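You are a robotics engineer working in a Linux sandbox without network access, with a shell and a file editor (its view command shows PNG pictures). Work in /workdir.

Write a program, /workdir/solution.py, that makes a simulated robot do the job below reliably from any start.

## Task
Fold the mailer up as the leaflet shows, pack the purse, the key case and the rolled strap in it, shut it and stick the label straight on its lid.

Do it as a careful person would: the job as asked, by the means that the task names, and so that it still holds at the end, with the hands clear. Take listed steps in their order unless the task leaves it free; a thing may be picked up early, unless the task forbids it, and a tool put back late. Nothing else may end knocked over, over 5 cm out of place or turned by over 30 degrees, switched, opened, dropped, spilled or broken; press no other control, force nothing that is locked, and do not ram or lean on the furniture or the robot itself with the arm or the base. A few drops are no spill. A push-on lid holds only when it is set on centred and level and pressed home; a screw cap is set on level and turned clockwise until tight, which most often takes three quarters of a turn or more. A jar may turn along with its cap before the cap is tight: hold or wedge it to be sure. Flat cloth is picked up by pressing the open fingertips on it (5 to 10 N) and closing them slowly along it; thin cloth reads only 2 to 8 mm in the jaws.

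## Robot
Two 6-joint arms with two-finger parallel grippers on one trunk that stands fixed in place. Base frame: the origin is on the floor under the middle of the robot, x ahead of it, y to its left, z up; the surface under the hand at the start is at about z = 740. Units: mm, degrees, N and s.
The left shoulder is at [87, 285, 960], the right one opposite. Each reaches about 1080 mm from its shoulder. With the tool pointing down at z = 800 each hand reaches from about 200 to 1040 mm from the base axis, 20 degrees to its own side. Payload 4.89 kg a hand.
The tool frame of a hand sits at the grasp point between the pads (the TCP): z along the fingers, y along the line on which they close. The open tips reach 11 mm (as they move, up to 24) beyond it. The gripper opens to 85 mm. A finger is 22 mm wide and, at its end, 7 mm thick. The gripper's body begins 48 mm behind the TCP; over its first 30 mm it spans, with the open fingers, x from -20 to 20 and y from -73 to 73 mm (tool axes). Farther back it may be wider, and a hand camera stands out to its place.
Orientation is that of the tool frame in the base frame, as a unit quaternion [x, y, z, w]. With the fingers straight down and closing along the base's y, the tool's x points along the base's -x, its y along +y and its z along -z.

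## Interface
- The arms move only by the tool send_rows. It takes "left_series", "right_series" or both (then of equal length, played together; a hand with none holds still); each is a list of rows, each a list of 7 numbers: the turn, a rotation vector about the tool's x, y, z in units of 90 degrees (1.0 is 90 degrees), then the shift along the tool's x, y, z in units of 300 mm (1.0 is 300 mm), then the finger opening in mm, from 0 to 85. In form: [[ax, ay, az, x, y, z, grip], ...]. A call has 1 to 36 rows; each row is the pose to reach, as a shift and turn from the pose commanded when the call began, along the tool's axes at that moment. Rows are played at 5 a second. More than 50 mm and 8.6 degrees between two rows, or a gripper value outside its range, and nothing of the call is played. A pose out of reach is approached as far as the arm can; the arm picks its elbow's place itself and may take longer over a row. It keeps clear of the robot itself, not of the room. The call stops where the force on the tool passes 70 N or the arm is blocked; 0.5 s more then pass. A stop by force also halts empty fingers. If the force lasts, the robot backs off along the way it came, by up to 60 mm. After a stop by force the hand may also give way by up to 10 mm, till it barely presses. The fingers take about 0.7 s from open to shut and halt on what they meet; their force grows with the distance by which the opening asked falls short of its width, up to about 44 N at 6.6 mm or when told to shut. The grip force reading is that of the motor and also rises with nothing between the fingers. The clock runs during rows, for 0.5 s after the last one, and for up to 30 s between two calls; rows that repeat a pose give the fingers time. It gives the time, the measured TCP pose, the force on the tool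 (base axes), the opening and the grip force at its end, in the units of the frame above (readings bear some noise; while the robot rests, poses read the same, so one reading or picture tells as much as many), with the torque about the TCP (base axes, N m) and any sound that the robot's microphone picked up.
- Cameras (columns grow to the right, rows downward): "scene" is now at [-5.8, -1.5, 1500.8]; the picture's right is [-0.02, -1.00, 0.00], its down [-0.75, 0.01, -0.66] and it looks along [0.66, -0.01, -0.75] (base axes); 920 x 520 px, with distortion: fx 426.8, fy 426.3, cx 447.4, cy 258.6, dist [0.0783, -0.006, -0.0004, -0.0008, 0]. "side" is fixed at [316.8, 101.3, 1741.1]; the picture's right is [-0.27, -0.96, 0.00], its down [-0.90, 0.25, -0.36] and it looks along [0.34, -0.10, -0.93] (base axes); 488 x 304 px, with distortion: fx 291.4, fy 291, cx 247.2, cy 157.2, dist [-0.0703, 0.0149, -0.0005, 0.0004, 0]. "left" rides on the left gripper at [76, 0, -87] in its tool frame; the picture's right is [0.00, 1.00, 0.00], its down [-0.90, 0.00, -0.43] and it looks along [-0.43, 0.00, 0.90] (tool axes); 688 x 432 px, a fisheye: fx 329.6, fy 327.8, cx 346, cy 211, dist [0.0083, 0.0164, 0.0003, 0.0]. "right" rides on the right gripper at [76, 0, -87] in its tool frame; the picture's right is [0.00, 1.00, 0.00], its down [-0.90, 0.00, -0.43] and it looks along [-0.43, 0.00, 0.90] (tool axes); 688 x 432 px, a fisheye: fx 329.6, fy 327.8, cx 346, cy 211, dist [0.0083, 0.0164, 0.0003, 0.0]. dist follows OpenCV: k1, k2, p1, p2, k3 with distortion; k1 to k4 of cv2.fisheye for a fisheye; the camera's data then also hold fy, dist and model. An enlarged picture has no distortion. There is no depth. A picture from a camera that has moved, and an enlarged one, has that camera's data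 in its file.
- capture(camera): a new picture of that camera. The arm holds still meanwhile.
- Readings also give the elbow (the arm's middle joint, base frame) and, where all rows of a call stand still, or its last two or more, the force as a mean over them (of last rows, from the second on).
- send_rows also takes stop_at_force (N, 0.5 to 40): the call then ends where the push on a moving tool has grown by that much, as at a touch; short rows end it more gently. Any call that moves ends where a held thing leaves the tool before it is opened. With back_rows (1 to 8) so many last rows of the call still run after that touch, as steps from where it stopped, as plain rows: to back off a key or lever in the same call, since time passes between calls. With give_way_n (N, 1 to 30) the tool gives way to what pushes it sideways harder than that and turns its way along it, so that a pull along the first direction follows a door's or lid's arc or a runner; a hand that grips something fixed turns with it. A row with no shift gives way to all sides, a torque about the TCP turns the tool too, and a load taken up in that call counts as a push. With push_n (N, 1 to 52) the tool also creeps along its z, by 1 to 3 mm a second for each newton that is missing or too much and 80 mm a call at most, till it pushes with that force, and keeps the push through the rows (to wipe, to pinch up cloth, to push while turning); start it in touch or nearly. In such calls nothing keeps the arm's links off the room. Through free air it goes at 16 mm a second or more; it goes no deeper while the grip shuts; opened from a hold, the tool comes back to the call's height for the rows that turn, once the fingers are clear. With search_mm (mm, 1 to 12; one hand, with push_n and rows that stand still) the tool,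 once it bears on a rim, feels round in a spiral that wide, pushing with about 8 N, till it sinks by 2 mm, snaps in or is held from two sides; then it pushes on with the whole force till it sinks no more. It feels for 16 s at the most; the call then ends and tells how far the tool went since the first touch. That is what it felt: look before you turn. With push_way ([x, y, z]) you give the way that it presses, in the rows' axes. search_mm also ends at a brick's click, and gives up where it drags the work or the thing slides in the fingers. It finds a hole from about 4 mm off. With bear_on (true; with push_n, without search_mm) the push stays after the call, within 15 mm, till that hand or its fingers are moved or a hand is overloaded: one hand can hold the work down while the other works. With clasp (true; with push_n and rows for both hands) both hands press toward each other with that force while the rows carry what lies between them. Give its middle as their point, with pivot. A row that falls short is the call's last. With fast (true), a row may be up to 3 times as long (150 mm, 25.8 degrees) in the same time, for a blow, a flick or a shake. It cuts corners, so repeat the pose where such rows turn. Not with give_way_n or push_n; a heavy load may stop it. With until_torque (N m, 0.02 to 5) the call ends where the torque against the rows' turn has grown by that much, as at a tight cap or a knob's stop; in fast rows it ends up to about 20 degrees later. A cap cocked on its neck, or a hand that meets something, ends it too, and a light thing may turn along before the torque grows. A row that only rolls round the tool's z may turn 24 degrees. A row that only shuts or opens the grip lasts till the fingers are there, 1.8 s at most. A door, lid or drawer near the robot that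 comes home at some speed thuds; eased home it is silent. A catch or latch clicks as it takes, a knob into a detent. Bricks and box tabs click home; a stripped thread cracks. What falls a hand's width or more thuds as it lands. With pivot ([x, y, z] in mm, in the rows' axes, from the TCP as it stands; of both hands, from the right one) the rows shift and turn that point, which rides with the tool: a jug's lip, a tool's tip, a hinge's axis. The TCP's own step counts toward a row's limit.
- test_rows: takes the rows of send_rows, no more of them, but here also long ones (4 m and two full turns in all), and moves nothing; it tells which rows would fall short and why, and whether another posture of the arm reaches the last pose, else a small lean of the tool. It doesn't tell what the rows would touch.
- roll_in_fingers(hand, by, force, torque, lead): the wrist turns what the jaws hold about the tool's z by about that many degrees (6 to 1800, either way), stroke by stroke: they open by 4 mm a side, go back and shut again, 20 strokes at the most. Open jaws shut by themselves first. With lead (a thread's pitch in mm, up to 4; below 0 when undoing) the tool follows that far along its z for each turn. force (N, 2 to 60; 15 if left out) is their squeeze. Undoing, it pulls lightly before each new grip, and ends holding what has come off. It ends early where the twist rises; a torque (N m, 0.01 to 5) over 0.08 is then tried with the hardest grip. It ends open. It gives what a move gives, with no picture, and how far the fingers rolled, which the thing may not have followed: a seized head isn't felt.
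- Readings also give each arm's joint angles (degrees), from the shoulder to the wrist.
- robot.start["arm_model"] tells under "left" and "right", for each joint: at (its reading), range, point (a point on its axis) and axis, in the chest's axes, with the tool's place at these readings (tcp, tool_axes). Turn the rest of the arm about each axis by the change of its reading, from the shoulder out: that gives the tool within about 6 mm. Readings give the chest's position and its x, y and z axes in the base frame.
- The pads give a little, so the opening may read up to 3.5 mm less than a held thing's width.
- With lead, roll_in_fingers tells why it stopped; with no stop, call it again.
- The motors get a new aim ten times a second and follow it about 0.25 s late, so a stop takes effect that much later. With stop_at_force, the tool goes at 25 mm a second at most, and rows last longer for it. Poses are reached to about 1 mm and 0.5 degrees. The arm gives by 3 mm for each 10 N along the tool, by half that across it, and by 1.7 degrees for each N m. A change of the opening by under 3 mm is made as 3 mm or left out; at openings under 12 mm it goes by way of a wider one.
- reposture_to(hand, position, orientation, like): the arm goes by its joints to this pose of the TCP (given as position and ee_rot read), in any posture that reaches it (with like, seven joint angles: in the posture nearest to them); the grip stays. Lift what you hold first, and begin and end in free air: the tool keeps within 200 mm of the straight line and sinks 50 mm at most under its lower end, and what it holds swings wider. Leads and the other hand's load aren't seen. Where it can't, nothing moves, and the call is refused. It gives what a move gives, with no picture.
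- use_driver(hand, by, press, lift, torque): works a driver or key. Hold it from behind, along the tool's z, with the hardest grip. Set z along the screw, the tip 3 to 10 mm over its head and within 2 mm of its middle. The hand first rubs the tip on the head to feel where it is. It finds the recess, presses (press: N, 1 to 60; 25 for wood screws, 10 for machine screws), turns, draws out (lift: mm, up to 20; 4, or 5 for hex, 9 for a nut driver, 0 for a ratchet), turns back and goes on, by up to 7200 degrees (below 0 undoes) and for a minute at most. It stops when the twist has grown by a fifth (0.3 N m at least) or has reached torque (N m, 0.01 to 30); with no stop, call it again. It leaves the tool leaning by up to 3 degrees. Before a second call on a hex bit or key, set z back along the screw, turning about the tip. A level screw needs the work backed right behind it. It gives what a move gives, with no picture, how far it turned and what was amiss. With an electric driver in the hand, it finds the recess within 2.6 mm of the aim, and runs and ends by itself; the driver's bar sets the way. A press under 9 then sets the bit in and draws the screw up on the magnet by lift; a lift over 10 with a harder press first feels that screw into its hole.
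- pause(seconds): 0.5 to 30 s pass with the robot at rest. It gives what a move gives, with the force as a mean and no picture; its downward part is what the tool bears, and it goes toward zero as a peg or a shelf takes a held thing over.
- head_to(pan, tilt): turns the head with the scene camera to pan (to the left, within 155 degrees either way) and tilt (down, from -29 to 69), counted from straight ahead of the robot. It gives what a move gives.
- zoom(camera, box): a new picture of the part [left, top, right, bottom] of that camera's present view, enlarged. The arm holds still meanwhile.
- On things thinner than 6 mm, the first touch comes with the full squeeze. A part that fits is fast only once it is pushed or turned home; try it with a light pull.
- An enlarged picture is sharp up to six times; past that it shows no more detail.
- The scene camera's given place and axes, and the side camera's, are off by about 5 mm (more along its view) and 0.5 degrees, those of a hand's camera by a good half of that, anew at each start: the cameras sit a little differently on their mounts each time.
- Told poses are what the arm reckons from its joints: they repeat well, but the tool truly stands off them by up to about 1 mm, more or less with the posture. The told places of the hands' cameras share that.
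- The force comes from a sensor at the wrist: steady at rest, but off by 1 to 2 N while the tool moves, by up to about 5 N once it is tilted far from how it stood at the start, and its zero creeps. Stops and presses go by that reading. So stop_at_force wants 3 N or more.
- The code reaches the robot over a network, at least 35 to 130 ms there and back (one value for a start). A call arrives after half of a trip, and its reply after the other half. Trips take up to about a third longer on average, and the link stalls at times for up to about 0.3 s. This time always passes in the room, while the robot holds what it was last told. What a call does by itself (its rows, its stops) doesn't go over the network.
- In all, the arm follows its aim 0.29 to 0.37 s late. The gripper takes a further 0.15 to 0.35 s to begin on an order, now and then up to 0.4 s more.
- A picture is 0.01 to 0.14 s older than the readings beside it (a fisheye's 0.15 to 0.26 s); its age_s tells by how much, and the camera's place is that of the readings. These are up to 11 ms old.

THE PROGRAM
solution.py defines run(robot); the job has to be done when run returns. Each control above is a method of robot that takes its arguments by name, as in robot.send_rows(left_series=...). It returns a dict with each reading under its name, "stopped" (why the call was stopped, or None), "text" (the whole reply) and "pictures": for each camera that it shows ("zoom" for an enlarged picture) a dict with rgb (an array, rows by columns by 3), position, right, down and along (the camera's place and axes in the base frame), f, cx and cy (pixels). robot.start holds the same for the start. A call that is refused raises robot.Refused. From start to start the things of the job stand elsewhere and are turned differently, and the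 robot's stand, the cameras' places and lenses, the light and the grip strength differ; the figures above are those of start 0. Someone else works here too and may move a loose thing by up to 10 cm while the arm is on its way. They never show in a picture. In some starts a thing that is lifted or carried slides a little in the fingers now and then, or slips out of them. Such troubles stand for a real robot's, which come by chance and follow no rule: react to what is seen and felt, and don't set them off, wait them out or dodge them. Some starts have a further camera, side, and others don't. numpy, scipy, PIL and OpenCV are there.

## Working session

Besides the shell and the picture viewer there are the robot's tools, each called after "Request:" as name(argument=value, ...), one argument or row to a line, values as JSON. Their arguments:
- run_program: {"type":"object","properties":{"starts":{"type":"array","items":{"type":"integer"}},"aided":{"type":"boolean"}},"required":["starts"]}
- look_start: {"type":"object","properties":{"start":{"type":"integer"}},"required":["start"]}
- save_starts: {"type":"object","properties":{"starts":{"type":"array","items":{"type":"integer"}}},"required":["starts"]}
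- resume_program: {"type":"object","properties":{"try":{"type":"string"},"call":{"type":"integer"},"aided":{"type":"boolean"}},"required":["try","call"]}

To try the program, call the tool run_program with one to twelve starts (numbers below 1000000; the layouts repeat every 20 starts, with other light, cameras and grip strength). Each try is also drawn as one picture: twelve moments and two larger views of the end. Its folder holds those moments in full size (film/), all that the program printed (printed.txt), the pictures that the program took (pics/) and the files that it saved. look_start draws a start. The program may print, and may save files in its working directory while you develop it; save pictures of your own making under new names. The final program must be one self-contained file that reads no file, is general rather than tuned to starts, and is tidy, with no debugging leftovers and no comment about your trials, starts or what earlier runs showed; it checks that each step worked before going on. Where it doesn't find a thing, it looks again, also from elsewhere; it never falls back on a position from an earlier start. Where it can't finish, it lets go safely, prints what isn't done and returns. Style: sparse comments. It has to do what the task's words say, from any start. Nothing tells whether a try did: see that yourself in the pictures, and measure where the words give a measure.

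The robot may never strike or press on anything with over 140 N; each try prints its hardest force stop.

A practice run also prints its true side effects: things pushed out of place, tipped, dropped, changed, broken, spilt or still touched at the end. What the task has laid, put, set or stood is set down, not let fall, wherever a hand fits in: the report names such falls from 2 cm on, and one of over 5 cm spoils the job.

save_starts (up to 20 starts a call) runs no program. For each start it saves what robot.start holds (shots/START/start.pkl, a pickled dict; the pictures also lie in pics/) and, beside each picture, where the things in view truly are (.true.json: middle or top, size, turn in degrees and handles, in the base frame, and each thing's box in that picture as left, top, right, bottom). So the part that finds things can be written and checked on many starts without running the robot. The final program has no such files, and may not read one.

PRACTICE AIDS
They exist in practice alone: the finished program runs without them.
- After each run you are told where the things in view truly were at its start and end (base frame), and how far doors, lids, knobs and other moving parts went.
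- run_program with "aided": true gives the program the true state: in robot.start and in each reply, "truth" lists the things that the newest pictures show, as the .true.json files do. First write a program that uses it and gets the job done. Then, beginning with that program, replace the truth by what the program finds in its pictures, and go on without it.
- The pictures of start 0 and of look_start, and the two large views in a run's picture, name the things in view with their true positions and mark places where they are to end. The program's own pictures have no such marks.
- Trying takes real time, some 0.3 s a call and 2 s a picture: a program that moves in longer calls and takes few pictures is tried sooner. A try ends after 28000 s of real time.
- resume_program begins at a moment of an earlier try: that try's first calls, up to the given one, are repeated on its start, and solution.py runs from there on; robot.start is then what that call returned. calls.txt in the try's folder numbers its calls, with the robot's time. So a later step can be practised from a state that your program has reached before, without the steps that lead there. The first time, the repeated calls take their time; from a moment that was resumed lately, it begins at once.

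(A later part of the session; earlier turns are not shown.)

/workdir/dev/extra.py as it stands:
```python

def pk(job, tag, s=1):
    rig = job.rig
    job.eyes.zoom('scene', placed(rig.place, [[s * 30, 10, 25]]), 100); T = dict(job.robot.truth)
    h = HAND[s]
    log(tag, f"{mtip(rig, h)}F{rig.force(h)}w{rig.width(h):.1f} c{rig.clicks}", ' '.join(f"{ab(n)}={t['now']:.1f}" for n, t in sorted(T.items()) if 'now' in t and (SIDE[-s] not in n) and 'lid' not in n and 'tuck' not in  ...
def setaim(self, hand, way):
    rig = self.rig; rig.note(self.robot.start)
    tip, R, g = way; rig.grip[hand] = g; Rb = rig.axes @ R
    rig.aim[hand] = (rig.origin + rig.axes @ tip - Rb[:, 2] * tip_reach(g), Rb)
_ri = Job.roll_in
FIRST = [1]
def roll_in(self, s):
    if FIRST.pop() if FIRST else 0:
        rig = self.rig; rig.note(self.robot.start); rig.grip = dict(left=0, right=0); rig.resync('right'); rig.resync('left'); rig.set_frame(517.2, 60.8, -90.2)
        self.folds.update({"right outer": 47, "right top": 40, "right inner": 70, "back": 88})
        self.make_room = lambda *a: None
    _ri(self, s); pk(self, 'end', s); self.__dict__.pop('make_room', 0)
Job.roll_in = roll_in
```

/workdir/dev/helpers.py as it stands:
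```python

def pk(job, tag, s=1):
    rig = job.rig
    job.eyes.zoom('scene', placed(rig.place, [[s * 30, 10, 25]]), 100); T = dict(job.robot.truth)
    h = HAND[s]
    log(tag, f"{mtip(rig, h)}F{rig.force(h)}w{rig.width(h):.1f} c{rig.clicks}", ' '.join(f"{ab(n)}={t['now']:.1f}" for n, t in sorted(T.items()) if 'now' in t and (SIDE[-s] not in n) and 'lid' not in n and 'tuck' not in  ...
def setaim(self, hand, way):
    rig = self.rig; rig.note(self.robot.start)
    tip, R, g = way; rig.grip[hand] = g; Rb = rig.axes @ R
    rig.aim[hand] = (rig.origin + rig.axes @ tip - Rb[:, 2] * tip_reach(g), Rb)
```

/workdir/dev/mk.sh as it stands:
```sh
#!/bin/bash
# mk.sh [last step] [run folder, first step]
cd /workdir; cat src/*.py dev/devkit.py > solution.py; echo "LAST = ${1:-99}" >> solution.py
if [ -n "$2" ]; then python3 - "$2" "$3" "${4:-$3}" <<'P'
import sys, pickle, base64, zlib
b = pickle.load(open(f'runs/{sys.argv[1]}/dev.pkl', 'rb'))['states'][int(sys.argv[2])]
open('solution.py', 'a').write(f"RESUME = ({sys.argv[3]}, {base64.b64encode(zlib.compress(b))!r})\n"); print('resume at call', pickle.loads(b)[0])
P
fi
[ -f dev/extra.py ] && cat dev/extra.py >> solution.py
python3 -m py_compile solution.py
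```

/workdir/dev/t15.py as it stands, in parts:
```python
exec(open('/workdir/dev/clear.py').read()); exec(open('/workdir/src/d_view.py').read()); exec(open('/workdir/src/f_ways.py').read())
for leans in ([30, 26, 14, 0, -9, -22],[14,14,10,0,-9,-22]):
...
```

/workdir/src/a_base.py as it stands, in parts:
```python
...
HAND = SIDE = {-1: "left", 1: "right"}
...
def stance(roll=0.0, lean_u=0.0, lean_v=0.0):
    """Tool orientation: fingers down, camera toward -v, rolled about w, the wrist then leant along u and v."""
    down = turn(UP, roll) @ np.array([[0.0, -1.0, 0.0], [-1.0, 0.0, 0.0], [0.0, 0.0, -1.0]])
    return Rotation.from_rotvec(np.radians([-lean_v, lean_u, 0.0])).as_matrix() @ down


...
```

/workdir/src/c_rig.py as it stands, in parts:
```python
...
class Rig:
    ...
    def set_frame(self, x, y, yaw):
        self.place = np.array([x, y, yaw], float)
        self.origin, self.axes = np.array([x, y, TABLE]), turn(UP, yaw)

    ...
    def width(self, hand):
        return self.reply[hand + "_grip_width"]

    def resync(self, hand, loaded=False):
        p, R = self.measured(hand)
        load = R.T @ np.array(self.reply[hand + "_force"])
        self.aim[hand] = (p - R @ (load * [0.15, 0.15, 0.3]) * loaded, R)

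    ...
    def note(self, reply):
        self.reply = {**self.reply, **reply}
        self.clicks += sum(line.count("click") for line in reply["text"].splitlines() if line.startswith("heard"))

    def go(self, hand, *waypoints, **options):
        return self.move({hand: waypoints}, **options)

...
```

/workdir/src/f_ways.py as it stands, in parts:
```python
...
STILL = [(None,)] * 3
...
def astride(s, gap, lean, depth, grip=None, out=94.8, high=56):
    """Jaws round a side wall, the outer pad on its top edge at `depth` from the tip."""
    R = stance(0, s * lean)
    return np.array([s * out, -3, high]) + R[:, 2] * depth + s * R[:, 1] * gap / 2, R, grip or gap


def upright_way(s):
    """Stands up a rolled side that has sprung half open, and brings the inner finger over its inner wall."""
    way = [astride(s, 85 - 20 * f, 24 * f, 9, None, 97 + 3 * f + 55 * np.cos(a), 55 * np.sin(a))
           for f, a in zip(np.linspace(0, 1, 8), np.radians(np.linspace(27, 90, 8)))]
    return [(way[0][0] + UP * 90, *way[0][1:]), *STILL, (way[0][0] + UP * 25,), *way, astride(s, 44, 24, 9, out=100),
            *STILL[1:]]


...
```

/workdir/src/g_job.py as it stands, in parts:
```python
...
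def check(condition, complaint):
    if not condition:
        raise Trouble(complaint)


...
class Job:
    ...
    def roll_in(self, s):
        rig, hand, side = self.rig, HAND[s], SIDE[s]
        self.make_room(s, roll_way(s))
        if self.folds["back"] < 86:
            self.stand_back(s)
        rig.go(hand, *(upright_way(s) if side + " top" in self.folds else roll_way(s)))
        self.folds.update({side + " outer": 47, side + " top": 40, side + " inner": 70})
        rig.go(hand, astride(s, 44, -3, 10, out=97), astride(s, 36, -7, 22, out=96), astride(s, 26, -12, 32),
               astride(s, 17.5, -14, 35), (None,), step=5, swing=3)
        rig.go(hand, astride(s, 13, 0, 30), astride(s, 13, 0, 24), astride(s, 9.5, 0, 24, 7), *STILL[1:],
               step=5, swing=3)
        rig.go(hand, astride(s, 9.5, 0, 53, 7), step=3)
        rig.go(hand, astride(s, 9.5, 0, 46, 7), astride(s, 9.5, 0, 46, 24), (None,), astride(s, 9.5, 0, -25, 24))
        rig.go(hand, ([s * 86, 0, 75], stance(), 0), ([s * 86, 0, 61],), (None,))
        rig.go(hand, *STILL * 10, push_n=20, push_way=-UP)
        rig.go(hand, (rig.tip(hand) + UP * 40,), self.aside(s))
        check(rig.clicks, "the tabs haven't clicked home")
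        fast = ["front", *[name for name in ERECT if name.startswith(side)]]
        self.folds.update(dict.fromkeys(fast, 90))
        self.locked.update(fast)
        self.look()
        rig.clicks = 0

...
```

```bash
cd /workdir && d=$(ls -d runs/* | tail -1); cat $d/log.txt; grep roll_in $d/moves.txt
```

```text
== 10 roll in the right side call 94 t266
    #96 > stopped in row 18 (right hand): the held thing left the tool; the commanded pose is now th
Trying to roll in the right side: the tabs haven't clicked home
  look#112 find_all [517.3  61.2 -90.1] err[-1.2  1.3 -0.1] sh0.84 f~86 b~87 l~36 r~51  | lbe=86 lfe=83 low=36
    #119 > stopped in row 18 (right hand): the held thing left the tool; the commanded pose is now th
Trying to roll in the right side: the tabs haven't clicked home
    #127 > heard: thud
Trying to roll in the right side: the mailer is nowhere to be seen
Trying to roll in the right side: the mailer is nowhere to be seen
GAVE UP
#95 t330 roll_in:1031 R[77. -3. 56.]F[ 0.4 -0.2 -0.6]w44.5
#97 t335 roll_in:1033 R[95. -3. 20.]F[-0.1  0.1  0.7]w17.7
#98 t338 roll_in:1035 R[91. -3. 31.]F[ 0.2 -0.2 -5.1]w9.7
#99 t341 roll_in:1037 R[90. -2.  8.]F[ 1.2 -0.2 10. ]w9.7
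#100 t343 roll_in:1038 R[91. -3. 81.]F[-0.7 -0.1 -0.5]w23.9
#101 t345 roll_in:1039 R[86.  0. 61.]F[-0.1  0.1  0.9]w0.0
#102 t352 roll_in:1040 R[85.  0. 57.]F[-2.6 -2.7 21.3]w0.0
#103 t353 roll_in:1041 R[200. -80. 129.]F[-0.7 -0.3 -0.2]w0.0
#118 t376 roll_in:1031 R[77. -5. 55.]F[-0.6 -0.2 -0.4]w54.3
#120 t382 roll_in:1033 R[95. -4. 22.]F[ 2.8 -2.4 10.1]w21.7
#121 t384 roll_in:1035 R[90. -3. 31.]F[-1.3  0.2  1.6]w9.7
#122 t387 roll_in:1037 R[90. -3.  5.]F[1.9 0.7 6.3]w10.4
#123 t389 roll_in:1038 R[90. -3. 80.]F[-0.2 -0.2 -0.6]w23.6
#124 t391 roll_in:1039 R[86. -0. 60.]F[0.3 0.  1. ]w2.9
#125 t398 roll_in:1040 R[84. -0. 51.]F[-0.9 -5.7 21.4]w2.9
#126 t399 roll_in:1041 R[201. -80. 128.]F[-0.6  0.3 -0.3]w2.9
```

```bash
cd /workdir; cat dev/helpers.py > dev/extra.py && cat >> dev/extra.py <<'E'
def roll_in(self, s):
    rig, hand = self.rig, HAND[s]
    rig.set_frame(517.2, 60.8, -90.2); setaim(self, hand, astride(s, 17.5, -14, 35)); rig.grip['left'] = 0
    pk(self, 'tucked', s)
    def at(depth, lean, grip): return astride(s, 9.5 - depth * np.sin(np.radians(lean)), lean, depth, grip)
    rig.go(hand, astride(s, 13, 0, 30), astride(s, 13, 0, 24), step=5, swing=3); pk(self, 'up', s)
    rig.go(hand, at(26, -9, 7), *STILL, step=5, swing=3); pk(self, 'squeezed', s)
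    for d in (36, 42, 48, 54):
        rig.go(hand, at(d, -8, 7), step=3, swing=2); pk(self, f'depth {d}', s)
Job.roll_in = roll_in
E
dev/mk.sh 10 087_start394011 11 10
```

```text
resume at call 94
```

Request:
resume_program(
  try="104_start394011",
  call=124,
  aided=true,
)

```text
start 394011: the program ran to its end; ended at 346 s after 13 calls; force stops 0; side effects: parcel front is still touched; parcel right side is still touched; parcel right inner is still touched; picture: runs/105_start394011/film.png
truly, at the start (base frame, mm): mailer middle [639.0, 181.0, 741.0], turned -127.0 degrees; purse middle [747.0, 443.0, 758.0], turned 96.0 degrees; mailer inside top [642.0, 179.0, 743.0], turned -127.0 degrees; key case middle [662.0, 443.0, 758.0], turned 85.0 degrees; rolled strap middle [577.0, 444.0, 759.0], turned -90.0 degrees; label middle [596.0, -219.0, 815.0], turned -103.0 degrees; order board middle [662.0, 443.0, 744.0], turned 90.0 degrees; mailer right inner wall middle [530.0, 35.0, 741.0], turned to 0.0 degrees (shut 90.0, open 0.0); label feeder middle [655.0, -232.0, 777.0], turned -103.0 degrees; mailer right wall top middle [548.0, 59.0, 741.0], turned to 0.0 degrees (shut 90.0, open 0.0); mailer right back ear middle [635.0, 42.0, 741.0], turned to 0.0 degrees (shut 90.0, open 0.0); mailer left front ear middle [642.0, 320.0, 741.0], turned to -0.0 degrees (shut 90.0, open 0.0); mailer right outer wall middle [566.0, 84.0, 741.0], turned to -0.0 degrees (shut 90.0, open 0.0); mailer right lid wing middle [708.0, 2.0, 741.0], turned to 0.0 degrees (shut 90.0, open 0.0); mailer front wall middle [574.0, 229.0, 741.0], turned to 0.0 degrees (shut 90.0, open 0.0); mailer right front ear middle [506.0, 138.0, 741.0], turned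 to -0.0 degrees (shut 90.0, open 0.0)
truly, at the end (base frame, mm): mailer middle [515.0, 61.0, 741.0], turned -90.0 degrees; purse middle [747.0, 443.0, 758.0], turned 96.0 degrees; mailer inside top [519.0, 61.0, 743.0], turned -90.0 degrees; key case middle [662.0, 443.0, 758.0], turned 85.0 degrees; rolled strap middle [577.0, 444.0, 759.0], turned -90.0 degrees; label middle [596.0, -219.0, 815.0], turned -103.0 degrees; mailer right inner wall middle [516.0, -26.0, 771.0], turned to 100.9 degrees (shut 90.0, open 0.0); mailer right outer wall middle [516.0, -32.0, 769.0], turned to 90.4 degrees (shut 90.0, open 0.0); mailer right wall top middle [516.0, -29.0, 797.0], turned to 79.4 degrees (shut 90.0, open 0.0); mailer right front ear middle [485.0, -29.0, 768.0], turned to 90.0 degrees (shut 90.0, open 0.0); mailer left front ear middle [485.0, 153.0, 768.0], turned to 84.8 degrees (shut 90.0, open 0.0); mailer front wall middle [462.0, 61.0, 769.0], turned to 90.1 degrees (shut 90.0, open 0.0); mailer left outer wall middle [515.0, 177.0, 758.0], turned to 35.7 degrees (shut 90.0, open 0.0); mailer right lid wing middle [576.0, -41.0, 850.0], turned to 1.4 degrees (shut 90.0, open 0.0); mailer left back ear middle [548.0, 152.0, 769.0], turned to 85.7 degrees (shut 90.0, open 0.0); mailer back wall middle [571.0, 61.0, 769.0], turned to 85.9 degrees (shut 90.0, open 0.0)
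truly, parts that move: mailer right inner wall turns from 90 (shut) to 0 (open) degrees: 0 at the start, 0 to 112.2 on the way, 100.9 at the end; mailer right wall top turns from 90 (shut) to 0 (open) degrees: 0 at the start, 0 to 79.4 on the way, 79.4 at the end; mailer right back ear turns from 90 (shut) to 0 (open) degrees: 0 at the start, 0 to 0 on the way, 0 at the end; mailer left front ear turns from 90 (shut) to 0 (open) degrees: -0 at the start, -0 to 85.6 on the way, 84.8 at the end; mailer right outer wall turns from 90 (shut) to 0 (open) degrees: -0 at the start, -0 to 90.5 on the way, 90.4 at the end; mailer right lid wing turns from 90 (shut) to 0 (open) degrees: 0 at the start, 0 to 1.4 on the way, 1.4 at the end; mailer front wall turns from 90 (shut) to 0 (open) degrees: 0 at the start, 0 to 90.7 on the way, 90.1 at the end; mailer right front ear turns from 90 (shut) to 0 (open) degrees: -0 at the start, -0 to 90 on the way, 90 at the end
```

```bash
cd /workdir && d=$(ls -d runs/* | tail -1); cat $d/log.txt
```

```text
== 10 roll in the right side call 94 t266
tucked [94.7 -3.2 19.7]F[-0.1  0.1  0.7]w17.7 c0 fw=89.9 rfe=89.6 riw=112.1 row=90.1 rwt=67.5
up [88.7 -2.8 30.5]F[-0.5 -0.4 -2.9]w13.7 c0 fw=90.6 rfe=89.5 riw=112.2 row=89.6 rwt=58.4
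squeezed [91.4 -3.  30. ]F[2.  0.8 1.8]w12.3 c0 fw=90.7 rfe=90.0 riw=111.2 row=90.5 rwt=68.8
depth 36 [91.3 -2.  28. ]F[ 1.2 -2.9 21.4]w12.0 c0 fw=90.3 rfe=90.0 riw=110.8 row=90.5 rwt=69.2
depth 42 [91.7 -1.7 24.7]F[ 3.5 -3.7 26.8]w12.7 c0 fw=90.2 rfe=90.0 riw=105.6 row=90.5 rwt=74.6
    #104 > heard: click, click
depth 48 [91.6 -0.9 18. ]F[ 2.1 -1.6 25.6]w13.7 c2 bw=85.8 fw=90.1 rfe=90.0 riw=101.0 row=90.5 rwt=79.4
depth 54 [91.7 -0.5 12.8]F[-0.6 -1.1 26.2]w13.7 c2 bw=85.9 fw=90.1 rfe=90.0 riw=100.9 row=90.4 rwt=79.4
```

```bash
cd /workdir; python3 - <<'P'
def sub(f, a, b):
    s = open(f).read(); assert s.count(a) == 1, (f, a, s.count(a)); open(f, 'w').write(s.replace(a, b))
g = 'src/g_job.py'
s = open(g).read()
i, j = s.index('        rig.go(hand, astride(s, 13, 0, 30)'), s.index('        rig.go(hand, *STILL * 10, push_n=20')
s = s[:i] + '''        check(rig.width(hand) < 33, "the inner wall is caught by its edge")
        # The leaning jaws draw the inner wall down by a fingertip alone; a flat pinch would slant its top.
        for _ in range(2):
            rig.go(hand, astride(s, 13, 0, 30), astride(s, 13, 0, 24), (None,), step=5, swing=3)
            rig.go(hand, astride(s, 13.5, -9, 26, 7), *STILL, astride(s, 17, -8, 54, 7), (None,), step=3, swing=2)
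            rig.go(hand, astride(s, 16, -8, 45, 7), astride(s, 16, -8, 45, 18), *STILL[1:])
            if rig.clicks:
                break
        rig.go(hand, astride(s, 18, -4, 40, 26), astride(s, 9.5, 0, -65, 26), (None, None, 0), *STILL[1:])
        check(rig.width(hand) < 1.5, "the side has caught in the fingers")
        rig.go(hand, ([s * 87, 0, 75], stance()), ([s * 87, 0, 61],), (None,))
''' + s[j:]
open(g, 'w').write(s)
sub('src/f_ways.py', '85 - 20 * f, 24 * f, 9, None, 97 + 3 * f', '85 - 20 * f, 32 * f, 9, None, 97 + 4 * f')
sub('src/f_ways.py', 'astride(s, 44, 24, 9, out=100)', 'astride(s, 48, 32, 9, out=101)')
P
sed -n '/def roll_in/,/def set_back/p' src/g_job.py
cat dev/helpers.py > dev/extra.py && cat >> dev/extra.py <<'E'
_ri = Job.roll_in
def roll_in(self, s):
    _ri(self, s); pk(self, 'end', s)
Job.roll_in = roll_in
E
dev/mk.sh 11
```

```text
    def roll_in(self, s):
        rig, hand, side = self.rig, HAND[s], SIDE[s]
        self.make_room(s, roll_way(s))
        if self.folds["back"] < 86:
            self.stand_back(s)
        rig.go(hand, *(upright_way(s) if side + " top" in self.folds else roll_way(s)))
        self.folds.update({side + " outer": 47, side + " top": 40, side + " inner": 70})
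        rig.go(hand, astride(s, 44, -3, 10, out=97), astride(s, 36, -7, 22, out=96), astride(s, 26, -12, 32),
               astride(s, 17.5, -14, 35), (None,), step=5, swing=3)
        check(rig.width(hand) < 33, "the inner wall is caught by its edge")
        # The leaning jaws draw the inner wall down by a fingertip alone; a flat pinch would slant its top.
        for _ in range(2):
            rig.go(hand, astride(s, 13, 0, 30), astride(s, 13, 0, 24), (None,), step=5, swing=3)
            rig.go(hand, astride(s, 13.5, -9, 26, 7), *STILL, astride(s, 17, -8, 54, 7), (None,), step=3, swing=2)
            rig.go(hand, astride(s, 16, -8, 45, 7), astride(s, 16, -8, 45, 18), *STILL[1:])
            if rig.clicks:
                break
        rig.go(hand, astride(s, 18, -4, 40, 26), astride(s, 9.5, 0, -65, 26), (None, None, 0), *STILL[1:])
        check(rig.width(hand) < 1.5, "the side has caught in the fingers")
        rig.go(hand, ([s * 87, 0, 75], stance()), ([s * 87, 0, 61],), (None,))
        rig.go(hand, *STILL * 10, push_n=20, push_way=-UP)
        rig.go(hand, (rig.tip(hand) + UP * 40,), self.aside(s))
        check(rig.clicks, "the tabs haven't clicked home")
        fast = ["front", *[name for name in ERECT if name.startswith(side)]]
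        self.folds.update(dict.fromkeys(fast, 90))
        self.locked.update(fast)
        self.look()
        rig.clicks = 0

    def set_back(self):
```

Request:
run_program(
  starts=[394011,64002,141008,12019],
  aided=true,
)

```text
start 394011: the program ran to its end; ended at 336 s after 120 calls; force stops 0; side effects: parcel front is still touched; picture: runs/106_start394011/film.png
truly, at the start (base frame, mm): mailer middle [639.0, 181.0, 741.0], turned -127.0 degrees; purse middle [747.0, 443.0, 758.0], turned 96.0 degrees; mailer inside top [642.0, 179.0, 743.0], turned -127.0 degrees; key case middle [662.0, 443.0, 758.0], turned 85.0 degrees; rolled strap middle [577.0, 444.0, 759.0], turned -90.0 degrees; label middle [596.0, -219.0, 815.0], turned -103.0 degrees; order board middle [662.0, 443.0, 744.0], turned 90.0 degrees; mailer right inner wall middle [530.0, 35.0, 741.0], turned to 0.0 degrees (shut 90.0, open 0.0); label feeder middle [655.0, -232.0, 777.0], turned -103.0 degrees; mailer right wall top middle [548.0, 59.0, 741.0], turned to 0.0 degrees (shut 90.0, open 0.0); mailer right back ear middle [635.0, 42.0, 741.0], turned to 0.0 degrees (shut 90.0, open 0.0); mailer left front ear middle [642.0, 320.0, 741.0], turned to -0.0 degrees (shut 90.0, open 0.0); mailer right outer wall middle [566.0, 84.0, 741.0], turned to -0.0 degrees (shut 90.0, open 0.0); mailer right lid wing middle [708.0, 2.0, 741.0], turned to 0.0 degrees (shut 90.0, open 0.0); mailer front wall middle [574.0, 229.0, 741.0], turned to 0.0 degrees (shut 90.0, open 0.0); mailer right front ear middle [506.0, 138.0, 741.0], turned to -0.0 degrees (shut 90.0, open 0.0)
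truly, at the end (base frame, mm): mailer middle [513.0, 59.0, 742.0], turned -90.0 degrees; purse middle [747.0, 443.0, 758.0], turned 96.0 degrees; mailer inside top [517.0, 59.0, 743.0], turned -90.0 degrees; key case middle [662.0, 443.0, 758.0], turned 85.0 degrees; rolled strap middle [577.0, 444.0, 759.0], turned -90.0 degrees; label middle [596.0, -219.0, 815.0], turned -103.0 degrees; mailer right front ear middle [482.0, -30.0, 768.0], turned to 89.5 degrees (shut 90.0, open 0.0); mailer front wall middle [459.0, 60.0, 769.0], turned to 90.3 degrees (shut 90.0, open 0.0); mailer right inner wall middle [512.0, -27.0, 769.0], turned to 86.6 degrees (shut 90.0, open 0.0); mailer right wall top middle [512.0, -31.0, 796.0], turned to 92.6 degrees (shut 90.0, open 0.0); mailer right outer wall middle [512.0, -34.0, 769.0], turned to 89.5 degrees (shut 90.0, open 0.0); mailer right back ear middle [543.0, -31.0, 768.0], turned to 89.5 degrees (shut 90.0, open 0.0); mailer back wall middle [567.0, 59.0, 769.0], turned to 89.4 degrees (shut 90.0, open 0.0); mailer right lid wing middle [566.0, -43.0, 850.0], turned to 0.7 degrees (shut 90.0, open 0.0); mailer lid middle [567.0, 59.0, 849.0], turned to 0.4 degrees (shut 90.0, open 0.0); mailer left front ear middle [483.0, 150.0, 768.0], turned to 89.5 degrees (shut 90.0, open 0.0)
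truly, parts that move: mailer right inner wall turns from 90 (shut) to 0 (open) degrees: 0 at the start, 0 to 97.1 on the way, 86.6 at the end; mailer right wall top turns from 90 (shut) to 0 (open) degrees: 0 at the start, 0 to 95.2 on the way, 92.6 at the end; mailer right back ear turns from 90 (shut) to 0 (open) degrees: 0 at the start, -29.9 to 91.3 on the way, 89.5 at the end; mailer left front ear turns from 90 (shut) to 0 (open) degrees: -0 at the start, -24 to 90 on the way, 89.5 at the end; mailer right outer wall turns from 90 (shut) to 0 (open) degrees: -0 at the start, -0.1 to 90.5 on the way, 89.5 at the end; mailer right lid wing turns from 90 (shut) to 0 (open) degrees: 0 at the start, 0 to 0.7 on the way, 0.7 at the end; mailer front wall turns from 90 (shut) to 0 (open) degrees: 0 at the start, 0 to 144.9 on the way, 90.3 at the end; mailer right front ear turns from 90 (shut) to 0 (open) degrees: -0 at the start, -24 to 91.2 on the way, 89.5 at the end

start 64002: the program ran to its end; ended at 336 s after 126 calls; force stops 0; side effects: parcel front is still touched; picture: runs/106_start64002/film.png
truly, at the start (base frame, mm): mailer middle [637.0, -108.0, 741.0], turned -124.0 degrees; purse middle [776.0, 301.0, 758.0], turned 106.0 degrees; mailer inside top [641.0, -111.0, 743.0], turned -124.0 degrees; key case middle [693.0, 287.0, 758.0], turned 95.0 degrees; rolled strap middle [609.0, 272.0, 759.0], turned -80.0 degrees; label middle [649.0, -373.0, 815.0], turned -119.0 degrees; mailer right back ear middle [640.0, -247.0, 741.0], turned to 0.0 degrees (shut 90.0, open 0.0); mailer right lid wing middle [714.0, -284.0, 741.0], turned to 0.0 degrees (shut 90.0, open 0.0); mailer back wall middle [705.0, -154.0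, 741.0], turned to -0.0 degrees (shut 90.0, open 0.0); mailer lid middle [771.0, -199.0, 741.0], turned to -0.0 degrees (shut 90.0, open 0.0); label feeder middle [702.0, -402.0, 777.0], turned -119.0 degrees; order board middle [693.0, 287.0, 744.0], turned 100.0 degrees; mailer right outer wall middle [569.0, -209.0, 741.0], turned to -0.0 degrees (shut 90.0, open 0.0); mailer right wall top middle [552.0, -234.0, 741.0], turned to 0.0 degrees (shut 90.0, open 0.0); mailer tuck flap middle [834.0, -242.0, 741.0], turned to -0.0 degrees (shut 90.0, open 0.0); mailer right inner wall middle [535.0, -259.0, 741.0], turned to 0.0 degrees (shut 90.0, open 0.0)
truly, at the end (base frame, mm): mailer middle [514.0, -32.0, 742.0], turned -90.0 degrees; purse middle [776.0, 301.0, 758.0], turned 106.0 degrees; mailer inside top [518.0, -32.0, 743.0], turned -90.0 degrees; key case middle [693.0, 287.0, 758.0], turned 95.0 degrees; rolled strap middle [609.0, 272.0, 759.0], turned -80.0 degrees; label middle [649.0, -373.0, 815.0], turned -119.0 degrees; mailer right front ear middle [484.0, -122.0, 768.0], turned to 89.5 degrees (shut 90.0, open 0.0); mailer front wall middle [460.0, -32.0, 769.0], turned to 90.1 degrees (shut 90.0, open 0.0); mailer right inner wall middle [514.0, -118.0, 769.0], turned to 86.3 degrees (shut 90.0, open 0.0); mailer right wall top middle [514.0, -122.0, 796.0], turned to 93.0 degrees (shut 90.0, open 0.0); mailer right outer wall middle [514.0, -125.0, 769.0], turned to 89.5 degrees (shut 90.0, open 0.0); mailer right back ear middle [545.0, -122.0, 768.0], turned to 89.5 degrees (shut 90.0, open 0.0); mailer back wall middle [568.0, -32.0, 769.0], turned to 89.4 degrees (shut 90.0, open 0.0); mailer right lid wing middle [569.0, -134.0, 850.0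], turned to 0.4 degrees (shut 90.0, open 0.0); mailer lid middle [569.0, -32.0, 849.0], turned to 0.4 degrees (shut 90.0, open 0.0); mailer left front ear middle [483.0, 58.0, 768.0], turned to 89.5 degrees (shut 90.0, open 0.0)
truly, parts that move: mailer right back ear turns from 90 (shut) to 0 (open) degrees: 0 at the start, -27.8 to 90 on the way, 89.5 at the end; mailer right lid wing turns from 90 (shut) to 0 (open) degrees: 0 at the start, 0 to 0.4 on the way, 0.4 at the end; mailer back wall turns from 90 (shut) to 0 (open) degrees: -0 at the start, -0 to 148.2 on the way, 89.4 at the end; mailer lid turns from 90 (shut) to 0 (open) degrees: -0 at the start, -0 to 1.3 on the way, 0.4 at the end; mailer right outer wall turns from 90 (shut) to 0 (open) degrees: -0 at the start, -0 to 90.4 on the way, 89.5 at the end; mailer right wall top turns from 90 (shut) to 0 (open) degrees: 0 at the start, 0 to 94.3 on the way, 93 at the end; mailer tuck flap turns from 90 (shut) to 0 (open) degrees: -0 at the start, -0 to 0.1 on the way, 0.1 at the end; mailer right inner wall turns from 90 (shut) to 0 (open) degrees: 0 at the start, 0 to 100.8 on the way, 86.3 at the end

start 141008: the program ran to its end; ended at 351 s after 125 calls; force stops 0; side effects: parcel front is still touched; picture: runs/106_start141008/film.png
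truly, at the start (base frame, mm): mailer middle [672.0, -120.0, 741.0], turned -95.0 degrees; purse middle [753.0, 269.0, 758.0], turned -90.0 degrees; mailer inside top [676.0, -120.0, 743.0], turned -95.0 degrees; key case middle [837.0, 260.0, 758.0], turned -101.0 degrees; rolled strap middle [922.0, 252.0, 759.0], turned 84.0 degrees; label middle [773.0, -428.0, 815.0], turned -102.0 degrees; mailer right wall top middle [659.0, -271.0, 741.0], turned to 0.0 degrees (shut 90.0, open 0.0); mailer right inner wall middle [656.0, -301.0, 741.0], turned to 0.0 degrees (shut 90.0, open 0.0); mailer right outer wall middle [662.0, -240.0, 741.0], turned to -0.0 degrees (shut 90.0, open 0.0); mailer right front ear middle [583.0, -226.0, 741.0], turned to -0.0 degrees (shut 90.0, open 0.0); mailer right back ear middle [742.0, -240.0, 741.0], turned to 0.0 degrees (shut 90.0, open 0.0); mailer front wall middle [591.0, -112.0, 741.0], turned to -0.0 degrees (shut 90.0, open 0.0); mailer back wall middle [754.0, -127.0, 741.0], turned to -0.0 degrees (shut 90.0, open 0.0); mailer right lid wing middle [825.0, -235.0, 741.0], turned to 0.0 degrees (shut 90.0, open 0.0); label feeder middle [832.0, -440.0, 777.0], turned -102.0 degrees; mailer lid middle [833.0, -134.0, 741.0], turned to -0.0 degrees (shut 90.0, open 0.0)
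truly, at the end (base frame, mm): mailer middle [613.0, -33.0, 742.0], turned -90.0 degrees; purse middle [753.0, 269.0, 758.0], turned -90.0 degrees; mailer inside top [617.0, -33.0, 743.0], turned -90.0 degrees; key case middle [837.0, 260.0, 758.0], turned -101.0 degrees; rolled strap middle [922.0, 252.0, 759.0], turned 84.0 degrees; label middle [773.0, -428.0, 815.0], turned -102.0 degrees; mailer right front ear middle [583.0, -124.0, 768.0], turned to 89.5 degrees (shut 90.0, open 0.0); mailer front wall middle [559.0, -34.0, 769.0], turned to 90.1 degrees (shut 90.0, open 0.0); mailer right inner wall middle [613.0, -120.0, 769.0], turned to 86.4 degrees (shut 90.0, open 0.0); mailer right wall top middle [613.0, -124.0, 796.0], turned to 92.8 degrees (shut 90.0, open 0.0); mailer right outer wall middle [613.0, -127.0, 769.0], turned to 89.5 degrees (shut 90.0, open 0.0); mailer right back ear middle [644.0, -123.0, 768.0], turned to 89.5 degrees (shut 90.0, open 0.0); mailer back wall middle [667.0, -33.0, 769.0], turned to 89.4 degrees (shut 90.0, open 0.0); mailer right lid wing middle [669.0, -135.0, 850.0], turned to 0.3 degrees (shut 90.0, open 0.0); mailer lid middle [668.0, -33.0, 849.0], turned to -0.1 degrees (shut 90.0, open 0.0); mailer left front ear middle [582.0, 56.0, 768.0], turned to 89.5 degrees (shut 90.0, open 0.0)
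truly, parts that move: mailer right wall top turns from 90 (shut) to 0 (open) degrees: 0 at the start, 0 to 98.2 on the way, 92.8 at the end; mailer right inner wall turns from 90 (shut) to 0 (open) degrees: 0 at the start, 0 to 97.4 on the way, 86.4 at the end; mailer right outer wall turns from 90 (shut) to 0 (open) degrees: -0 at the start, -0 to 90.4 on the way, 89.5 at the end; mailer right front ear turns from 90 (shut) to 0 (open) degrees: -0 at the start, -21.3 to 90 on the way, 89.5 at the end; mailer right back ear turns from 90 (shut) to 0 (open) degrees: 0 at the start, -28.3 to 90 on the way, 89.5 at the end; mailer front wall turns from 90 (shut) to 0 (open) degrees: -0 at the start, -0 to 143.9 on the way, 90.1 at the end; mailer back wall turns from 90 (shut) to 0 (open) degrees: -0 at the start, -0 to 148.3 on the way, 89.4 at the end; mailer right lid wing turns from 90 (shut) to 0 (open) degrees: 0 at the start, 0 to 0.3 on the way, 0.3 at the end

start 12019: the program ran to its end; ended at 343 s after 136 calls; force stops 0; side effects: parcel front is still touched; picture: runs/106_start12019/film.png
truly, at the start (base frame, mm): mailer middle [697.0, -22.0, 741.0], turned -123.0 degrees; purse middle [722.0, 445.0, 758.0], turned 176.0 degrees; mailer inside top [700.0, -24.0, 743.0], turned -123.0 degrees; key case middle [707.0, 361.0, 758.0], turned 165.0 degrees; rolled strap middle [692.0, 278.0, 759.0], turned -10.0 degrees; label middle [666.0, -299.0, 815.0], turned -126.0 degrees; mailer right front ear middle [568.0, -74.0, 741.0], turned to -0.0 degrees (shut 90.0, open 0.0); mailer right wall top middle [614.0, -150.0, 741.0], turned to 0.0 degrees (shut 90.0, open 0.0); mailer right inner wall middle [598.0, -175.0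, 741.0], turned to 0.0 degrees (shut 90.0, open 0.0); mailer right outer wall middle [631.0, -124.0, 741.0], turned to -0.0 degrees (shut 90.0, open 0.0); mailer front wall middle [629.0, 22.0, 741.0], turned to 0.0 degrees (shut 90.0, open 0.0); order board middle [707.0, 361.0, 744.0], turned 170.0 degrees; mailer right back ear middle [702.0, -161.0, 741.0], turned to 0.0 degrees (shut 90.0, open 0.0); mailer back wall middle [765.0, -67.0, 741.0], turned to -0.0 degrees (shut 90.0, open 0.0); label feeder middle [715.0, -335.0, 777.0], turned -126.0 degrees; mailer right lid wing middle [778.0, -196.0, 741.0], turned to 0.0 degrees (shut 90.0, open 0.0)
truly, at the end (base frame, mm): mailer middle [562.0, -1.0, 743.0], turned -91.0 degrees; purse middle [722.0, 445.0, 758.0], turned 176.0 degrees; mailer inside top [566.0, -1.0, 744.0], turned -91.0 degrees; key case middle [707.0, 361.0, 758.0], turned 165.0 degrees; rolled strap middle [692.0, 278.0, 759.0], turned -10.0 degrees; label middle [666.0, -299.0, 815.0], turned -126.0 degrees; mailer right front ear middle [531.0, -91.0, 769.0], turned to 89.5 degrees (shut 90.0, open 0.0); mailer front wall middle [508.0, 0.0, 770.0], turned to 89.9 degrees (shut 90.0, open 0.0); mailer right inner wall middle [562.0, -87.0, 770.0], turned to 86.6 degrees (shut 90.0, open 0.0); mailer right wall top middle [562.0, -91.0, 797.0], turned to 92.7 degrees (shut 90.0, open 0.0); mailer right outer wall middle [562.0, -94.0, 770.0], turned to 89.5 degrees (shut 90.0, open 0.0); mailer right back ear middle [592.0, -91.0, 769.0], turned to 89.5 degrees (shut 90.0, open 0.0); mailer back wall middle [617.0, -1.0, 770.0], turned to 89.4 degrees (shut 90.0, open 0.0); mailer right lid wing middle [617.0, -103.0, 850.0], turned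 to 0.9 degrees (shut 90.0, open 0.0); mailer lid middle [618.0, -2.0, 850.0], turned to -0.0 degrees (shut 90.0, open 0.0); mailer left front ear middle [533.0, 90.0, 769.0], turned to 89.5 degrees (shut 90.0, open 0.0)
truly, parts that move: mailer right front ear turns from 90 (shut) to 0 (open) degrees: -0 at the start, -19.8 to 90 on the way, 89.5 at the end; mailer right wall top turns from 90 (shut) to 0 (open) degrees: 0 at the start, 0 to 98.5 on the way, 92.7 at the end; mailer right inner wall turns from 90 (shut) to 0 (open) degrees: 0 at the start, -0.1 to 103.4 on the way, 86.6 at the end; mailer right outer wall turns from 90 (shut) to 0 (open) degrees: -0 at the start, -0 to 90.5 on the way, 89.5 at the end; mailer front wall turns from 90 (shut) to 0 (open) degrees: 0 at the start, 0 to 143.3 on the way, 89.9 at the end; mailer right back ear turns from 90 (shut) to 0 (open) degrees: 0 at the start, -31.7 to 90 on the way, 89.5 at the end; mailer back wall turns from 90 (shut) to 0 (open) degrees: -0 at the start, -0 to 149.1 on the way, 89.4 at the end; mailer right lid wing turns from 90 (shut) to 0 (open) degrees: 0 at the start, 0 to 1 on the way, 0.9 at the end
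```

```bash
cd /workdir && n=$(ls runs | tail -1 | cut -c1-3); for d in runs/${n}_*; do echo "## $d"; sed -n '/== 9/,$p' $d/log.txt | cut -c1-150; grep roll_in $d/moves.txt | sed 's/roll_in://' | cut -d' ' -f1,3- | tr -s ' ' | tr '\n' ';'; echo; done
```

```text
## runs/106_start12019
== 9 raise the right side call 100 t239
  look#103 hold [563.2  -0.5 -90.2] err[-0.5  2.2 -0.2] sh0.80 f~85 b~78 l~38  | lfe=83 low=37 rfe=84
  look#106 raise_side [564.1   0.9 -90.7] err[-0.9  2.1  0.3] sh0.60 f~90 b~78 l~37 r~38  | bw=78 fw=90 lbe=86 lfe=85 low=37 rfe=85
== 10 roll in the right side call 106 t258
  look#108 stand_back [563.9   0.7 -90.8] err[-0.8  1.9  0.2] sh0.51 f~90 b~88 l~36 r~37  | bw=88 fw=90 lbe=86 lfe=85 low=37
    #110 > stopped in row 8 (right hand): the held thing left the tool; the commanded pose is now the
    #113 > heard: click, click
  look#119 roll_in [563.6  -0.6 -90.4] err[0.6 1.6 0.6] sh0.60 b~89 l~36  | bw=88 fw=90 lbe=86 lfe=85 low=36 rfe=90
end [197.9 -82.2 128.3]F[-0.4 -0.5 -0.6]w0.0 c0 bw=88.0 fw=90.2 rfe=89.5
== 11 roll in the left side call 120 t297
  look#123 hold [563.7  -0.3 -90.5] err[0.3 1.7 0.5] sh0.82 b~89 l~37  | lfe=85 low=36 rfe=90 riw=86 row=90 rwt=93
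    #127 > stopped in row 7 (left hand): the held thing left the tool; the commanded pose is now the 
    #129 > heard: click, click
  look#135 roll_in [564.9  -0.5 -90.9] err[0.4 2.9 0.1] sh0.60 b~89  | bw=89 fw=90 lfe=90 rbe=90 rfe=90 riw=87 row=90 rwt=93
end [-199.8  -82.9  128.1]F[0.4 0.5 0. ]w0.0 c0 bw=89.4 fw=89.9 lfe=89.5
#109 1031 R[80. -6. 56.]F[ 0.8 -0.1 1.6]w54.8;#111 1033 R[93. -3. 24.]F[-2.2 -3.1 9.8]w20.0;#112 1038 R[89. -3. 32.]F[ 2.6 0.5 -0.6]w13.6;#113 1039 R[92. -1. 14.]F[ 3.4 -1.1 28.3]w14.0;#114 1040 R[93. -3. 11.]F[0.1 0.2 0.5]w18.0;#115 1043 R[ 90. -3. 121.]F[-0.5 -0.1 -0.2]w0.0;#116 1045 R[87. -0. 61.]F[-0.5 -0.2 0.1]w0.0;#117 1046 R[86. 0. 57.]F[-0.3 -5.2 19.4]w0.0;#118 1047 R[200. -81. 128.]F[-0.4 -0.5 -0.6]w0.0;#125 1031 L[-79. -5. 56.]F[-0.2 -0.3 2.2]w55.6;#126 1033 L[-92. -3. 25.]F[ 2.7 -2.3 14.1]w21.6;#128 1038 L[-88. -3. 31.]F[ 1.7 -0.4 -0.8]w13.2;#129 1039 L[-91. -1. 16.]F[ 2.7 -4.6 33.8]w13.6;#130 1040 L[-94. -3. 10.]F[0.5 0.1 0.1]w17.6;#131 1043 L[-90. -3. 120.]F[0.9 0.2 0.2]w0.0;#132 1045 L[-87. -0. 62.]F[ 0.5 -0.5 0.9]w0.0;#133 1046 L[-86. 0. 57.]F[ 0.6 -4. 19.2]w0.0;#134 1047 L[-200. -80. 128.]F[0.4 0.5 0. ]w0.0;
## runs/106_start141008
== 9 raise the right side call 91 t244
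  look#94 hold [612.1 -32.8 -90. ] err[-1.2  1.1 -0. ] sh0.80 f~85 b~80 l~37  | lfe=83 low=37 rfe=82
  look#97 raise_side [614.1 -31.6 -89.8] err[-1.4  2.1  0.2] sh0.60 f~89 b~80 l~36 r~38  | bw=79 fw=90 lbe=86 lfe=84 low=36 rfe=85
== 10 roll in the right side call 97 t265
  look#99 stand_back [614.2 -31.7 -89.8] err[-1.3  2.2  0.2] sh0.58 f~89 b~89 l~35 r~37  | bw=88 fw=90 lbe=86 lfe=84 low=36
    #103 > heard: click, click
  look#109 roll_in [614.  -32.6 -89.6] err[-0.4  2.   0.4] sh0.61 b~89 l~36  | bw=88 fw=90 lbe=86 lfe=84 low=36 rfe=90
end [200.  -80.6 127.4]F[-0.6  0.1  0.9]w0.0 c0 bw=88.0 fw=89.8 rfe=89.5
== 11 roll in the left side call 110 t305
  look#113 hold [613.9 -32.7 -89.7] err[-0.3  1.9  0.3] sh0.85 b~89 l~36  | lfe=84 low=36 rfe=90 riw=86 row=90 rwt=93
    #118 > heard: click, click
  look#124 roll_in [614.4 -32.3 -89.8] err[-0.7  1.4  0.2] sh0.64 b~89  | bw=89 fw=90 lfe=90 rbe=90 rfe=90 riw=86 row=90 rwt=93
end [-200.5  -81.3  127. ]F[-0.2  0.9 -0.3]w0.0 c0 bw=89.4 fw=90.1 lfe=89.5
#100 1031 R[81. -5. 56.]F[-0. -1.3 2.4]w55.7;#101 1033 R[90. -2. 26.]F[-11.6 -4.3 13.6]w27.2;#102 1038 R[89. -3. 31.]F[ 0.1 -0.4 -3.2]w14.0;#103 1039 R[93. -1. 9.]F[-2. 0.1 16.6]w14.0;#104 1040 R[94. -3. 10.]F[ 0.2 -0.9 -0.3]w17.9;#105 1043 R[ 90. -3. 120.]F[-0.1 -0.8 -0.6]w0.0;#106 1045 R[88. -0. 61.]F[-0. -0.4 -0.1]w0.0;#107 1046 R[87. -0. 56.]F[ 0.9 -5.5 20.8]w0.0;#108 1047 R[201. -80. 127.]F[-0.6 0.1 0.9]w0.0;#115 1031 L[-80. -5. 56.]F[-0.5 0.5 1.8]w55.2;#116 1033 L[-89. -3. 27.]F[11.6 -2.2 14.2]w26.3;#117 1038 L[-89. -4. 30.]F[ 2.3 1. -3.2]w15.1;#118 1039 L[-92. -1. 8.]F[ 5. -0.2 15.9]w14.0;#119 1040 L[-94. -3. 9.]F[ 0. 0.7 -0.2]w18.5;#120 1043 L[-91. -3. 119.]F[-0.5 1.1 -0.7]w0.0;#121 1045 L[-87. -0. 62.]F[-0.4 0.6 0.4]w0.0;#122 1046 L[-86. 1. 57.]F[-0.1 -2.2 21.2]w0.0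;#123 1047 L[-201. -80. 127.]F[-0.2 0.9 -0.3]w0.0;
## runs/106_start394011
== 9 raise the right side call 86 t231
  look#89 hold [512.6  59.9 -90.2] err[-0.9  1.6 -0.2] sh0.81 f~86 b~80 l~38  | lfe=84 low=38 rfe=82
  look#92 raise_side [513.3  60.8 -90.4] err[-0.8  1.3 -0.4] sh0.59 f~90 b~80 l~36 r~38  | bw=79 fw=90 lbe=86 lfe=85 low=37 rfe=85
== 10 roll in the right side call 92 t251
  look#94 stand_back [513.2  60.8 -90.5] err[-0.8  1.2 -0.5] sh0.56 f~90 b~88 l~36 r~37  | bw=87 fw=90 lbe=86 lfe=85 low=37
    #98 > heard: click, click
  look#104 roll_in [513.1  59.9 -90.3] err[-0.9  1.1 -0.3] sh0.59 b~89 l~35  | bw=88 fw=90 lbe=86 lfe=85 low=37 rfe=90
end [199.3 -81.4 128.2]F[-0.4  0.3  0.2]w0.0 c0 bw=88.0 fw=90.2 rfe=89.5
== 11 roll in the left side call 105 t290
  look#108 hold [513.1  59.9 -90.3] err[ 0.1  1.1 -0.3] sh0.83 b~89 l~37  | lfe=85 low=37 rfe=90 riw=87 row=90 rwt=93
    #113 > heard: click, click
  look#119 roll_in [514.1  60.5 -90.7] err[-1.5  1.1 -0.7] sh0.72 b~90  | bw=89 fw=90 lfe=90 rbe=90 rfe=90 riw=87 row=90 rwt=93
end [-198.2  -84.5  128.3]F[-0.1  0.6  0.4]w0.0 c0 bw=89.4 fw=90.3 lfe=89.5
#95 1031 R[80. -5. 56.]F[ 0.6 -0.1 2. ]w54.7;#96 1033 R[89. -2. 27.]F[-10.9 -3.7 18.5]w25.6;#97 1038 R[89. -3. 31.]F[ 0.4 -0.3 -3.1]w14.1;#98 1039 R[92. -1. 12.]F[ 1.5 -1.1 26.4]w14.1;#99 1040 R[94. -3. 10.]F[-0.1 0.4 -0.1]w17.7;#100 1043 R[ 91. -2. 121.]F[-0.1 -0.5 -0.6]w0.0;#101 1045 R[87. -0. 61.]F[0. 0. 0.4]w0.0;#102 1046 R[86. -0. 56.]F[-0.1 -2.6 21.3]w0.0;#103 1047 R[201. -81. 128.]F[-0.4 0.3 0.2]w0.0;#110 1031 L[-80. -5. 56.]F[-1.7 0.4 2.1]w55.3;#111 1033 L[-89. -3. 27.]F[ 9.1 -2.4 16.4]w24.9;#112 1038 L[-89. -3. 30.]F[-1.2 1.4 -3.2]w14.1;#113 1039 L[-92. -1. 12.]F[ 1.2 0.2 26.8]w13.7;#114 1040 L[-93. -4. 10.]F[ 0.2 0.4 -0.3]w17.7;#115 1043 L[-90. -3. 121.]F[-0.4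 0.6 0.1]w0.0;#116 1045 L[-87. 0. 61.]F[-0.6 0.5 0.6]w0.0;#117 1046 L[-86. 0. 57.]F[ 0.8 -3.4 20.7]w0.0;#118 1047 L[-199. -82. 128.]F[-0.1 0.6 0.4]w0.0;
## runs/106_start64002
== 9 raise the right side call 91 t232
  look#94 hold [512.2 -32.4 -89.9] err[0.4 1.2 0.1] sh0.79 f~86 b~77 l~38  | lfe=85 low=38 rfe=82
  look#97 raise_side [513.3 -31.2 -90.1] err[ 0.2  1.3 -0.1] sh0.61 f~90 b~77 l~37 r~37  | bw=77 fw=90 lbe=86 lfe=85 low=38 rfe=85
== 10 roll in the right side call 97 t252
  look#99 stand_back [513.4 -31.2 -90.1] err[ 0.2  2.4 -0.1] sh0.57 f~90 b~87 l~37 r~37  | bw=87 fw=90 lbe=86 lfe=85 low=37
    #103 > heard: click, click
  look#109 roll_in [513.  -32.4 -89.7] err[1.4 1.9 0.3] sh0.62 b~89 l~37  | bw=88 fw=90 lbe=86 lfe=85 low=37 rfe=90
end [198.2 -81.6 129.5]F[-0.8 -0.3  0. ]w0.0 c0 bw=88.0 fw=90.2 rfe=89.5
== 11 roll in the left side call 110 t291
  look#113 hold [513.  -32.4 -89.8] err[1.4 1.9 0.2] sh0.83 b~89 l~37  | lfe=85 low=37 rfe=90 riw=86 row=90 rwt=93
    #117 > stopped in row 7 (left hand): the held thing left the tool; the commanded pose is now the 
    #119 > heard: click, click
  look#125 roll_in [515.3 -31.8 -90.2] err[-0.2  1.3 -0.2] sh0.66 b~90  | bw=89 fw=90 lfe=90 rbe=90 rfe=90 riw=86 row=90 rwt=93
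end [-199.4  -84.6  128. ]F[0.6 0.1 0.5]w0.0 c0 bw=89.4 fw=90.1 lfe=89.5
#100 1031 R[80. -5. 55.]F[-0.2 -0.8 3.2]w55.6;#101 1033 R[93. -3. 25.]F[-6.1 -2.2 16.6]w20.8;#102 1038 R[89. -3. 31.]F[-1.7 -0.3 -0.7]w13.9;#103 1039 R[92. -1. 9.]F[-1. -0.3 22.2]w13.7;#104 1040 R[94. -3. 10.]F[-0.1 0.4 1.4]w18.4;#105 1043 R[ 90. -3. 120.]F[-0.9 0.1 1.2]w0.0;#106 1045 R[87. -0. 61.]F[-0.1 -0. 1.9]w0.0;#107 1046 R[86. -0. 56.]F[-1.2 -4.2 21.2]w0.0;#108 1047 R[200. -81. 129.]F[-0.8 -0.3 0. ]w0.0;#115 1031 L[-80. -5. 55.]F[-0.3 -1.9 2. ]w55.6;#116 1033 L[-92. -3. 26.]F[ 5.3 -3.5 12.5]w19.9;#118 1038 L[-88. -3. 32.]F[ 0.1 -1.1 0.5]w12.8;#119 1039 L[-92. -1. 12.]F[ 1. -2.2 23.4]w13.7;#120 1040 L[-93. -3. 11.]F[ 0.1 -1.7 0.5]w18.4;#121 1043 L[-90. -3. 121.]F[-0.1 -1.2 0.1]w0.0;#122 1045 L[-87. -1. 61.]F[ 0.4 -0.9 0.5]w0.0;#123 1046 L[-86. -0. 57.]F[-0. -4.8 19.9]w0.0;#124 1047 L[-201. -81. 128.]F[0.6 0.1 0.5]w0.0;
```

```bash
cd /workdir; cat dev/helpers.py > dev/extra.py && cat >> dev/extra.py <<'E'
_ri = Job.roll_in
FIRST = [1]
def roll_in(self, s):
    if FIRST.pop() if FIRST else 0:
        rig = self.rig; rig.note(self.robot.start); rig.grip = dict(left=0, right=0); rig.resync('right'); rig.resync('left'); rig.set_frame(517.2, 60.8, -90.2)
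        self.folds.update({"right outer": 47, "right top": 40, "right inner": 70, "back": 88})
        self.make_room = lambda *a: None
    _ri(self, s); pk(self, 'end', s); self.__dict__.pop('make_room', 0)
Job.roll_in = roll_in
E
dev/mk.sh 10 087_start394011 11 10
```

```text
resume at call 94
```

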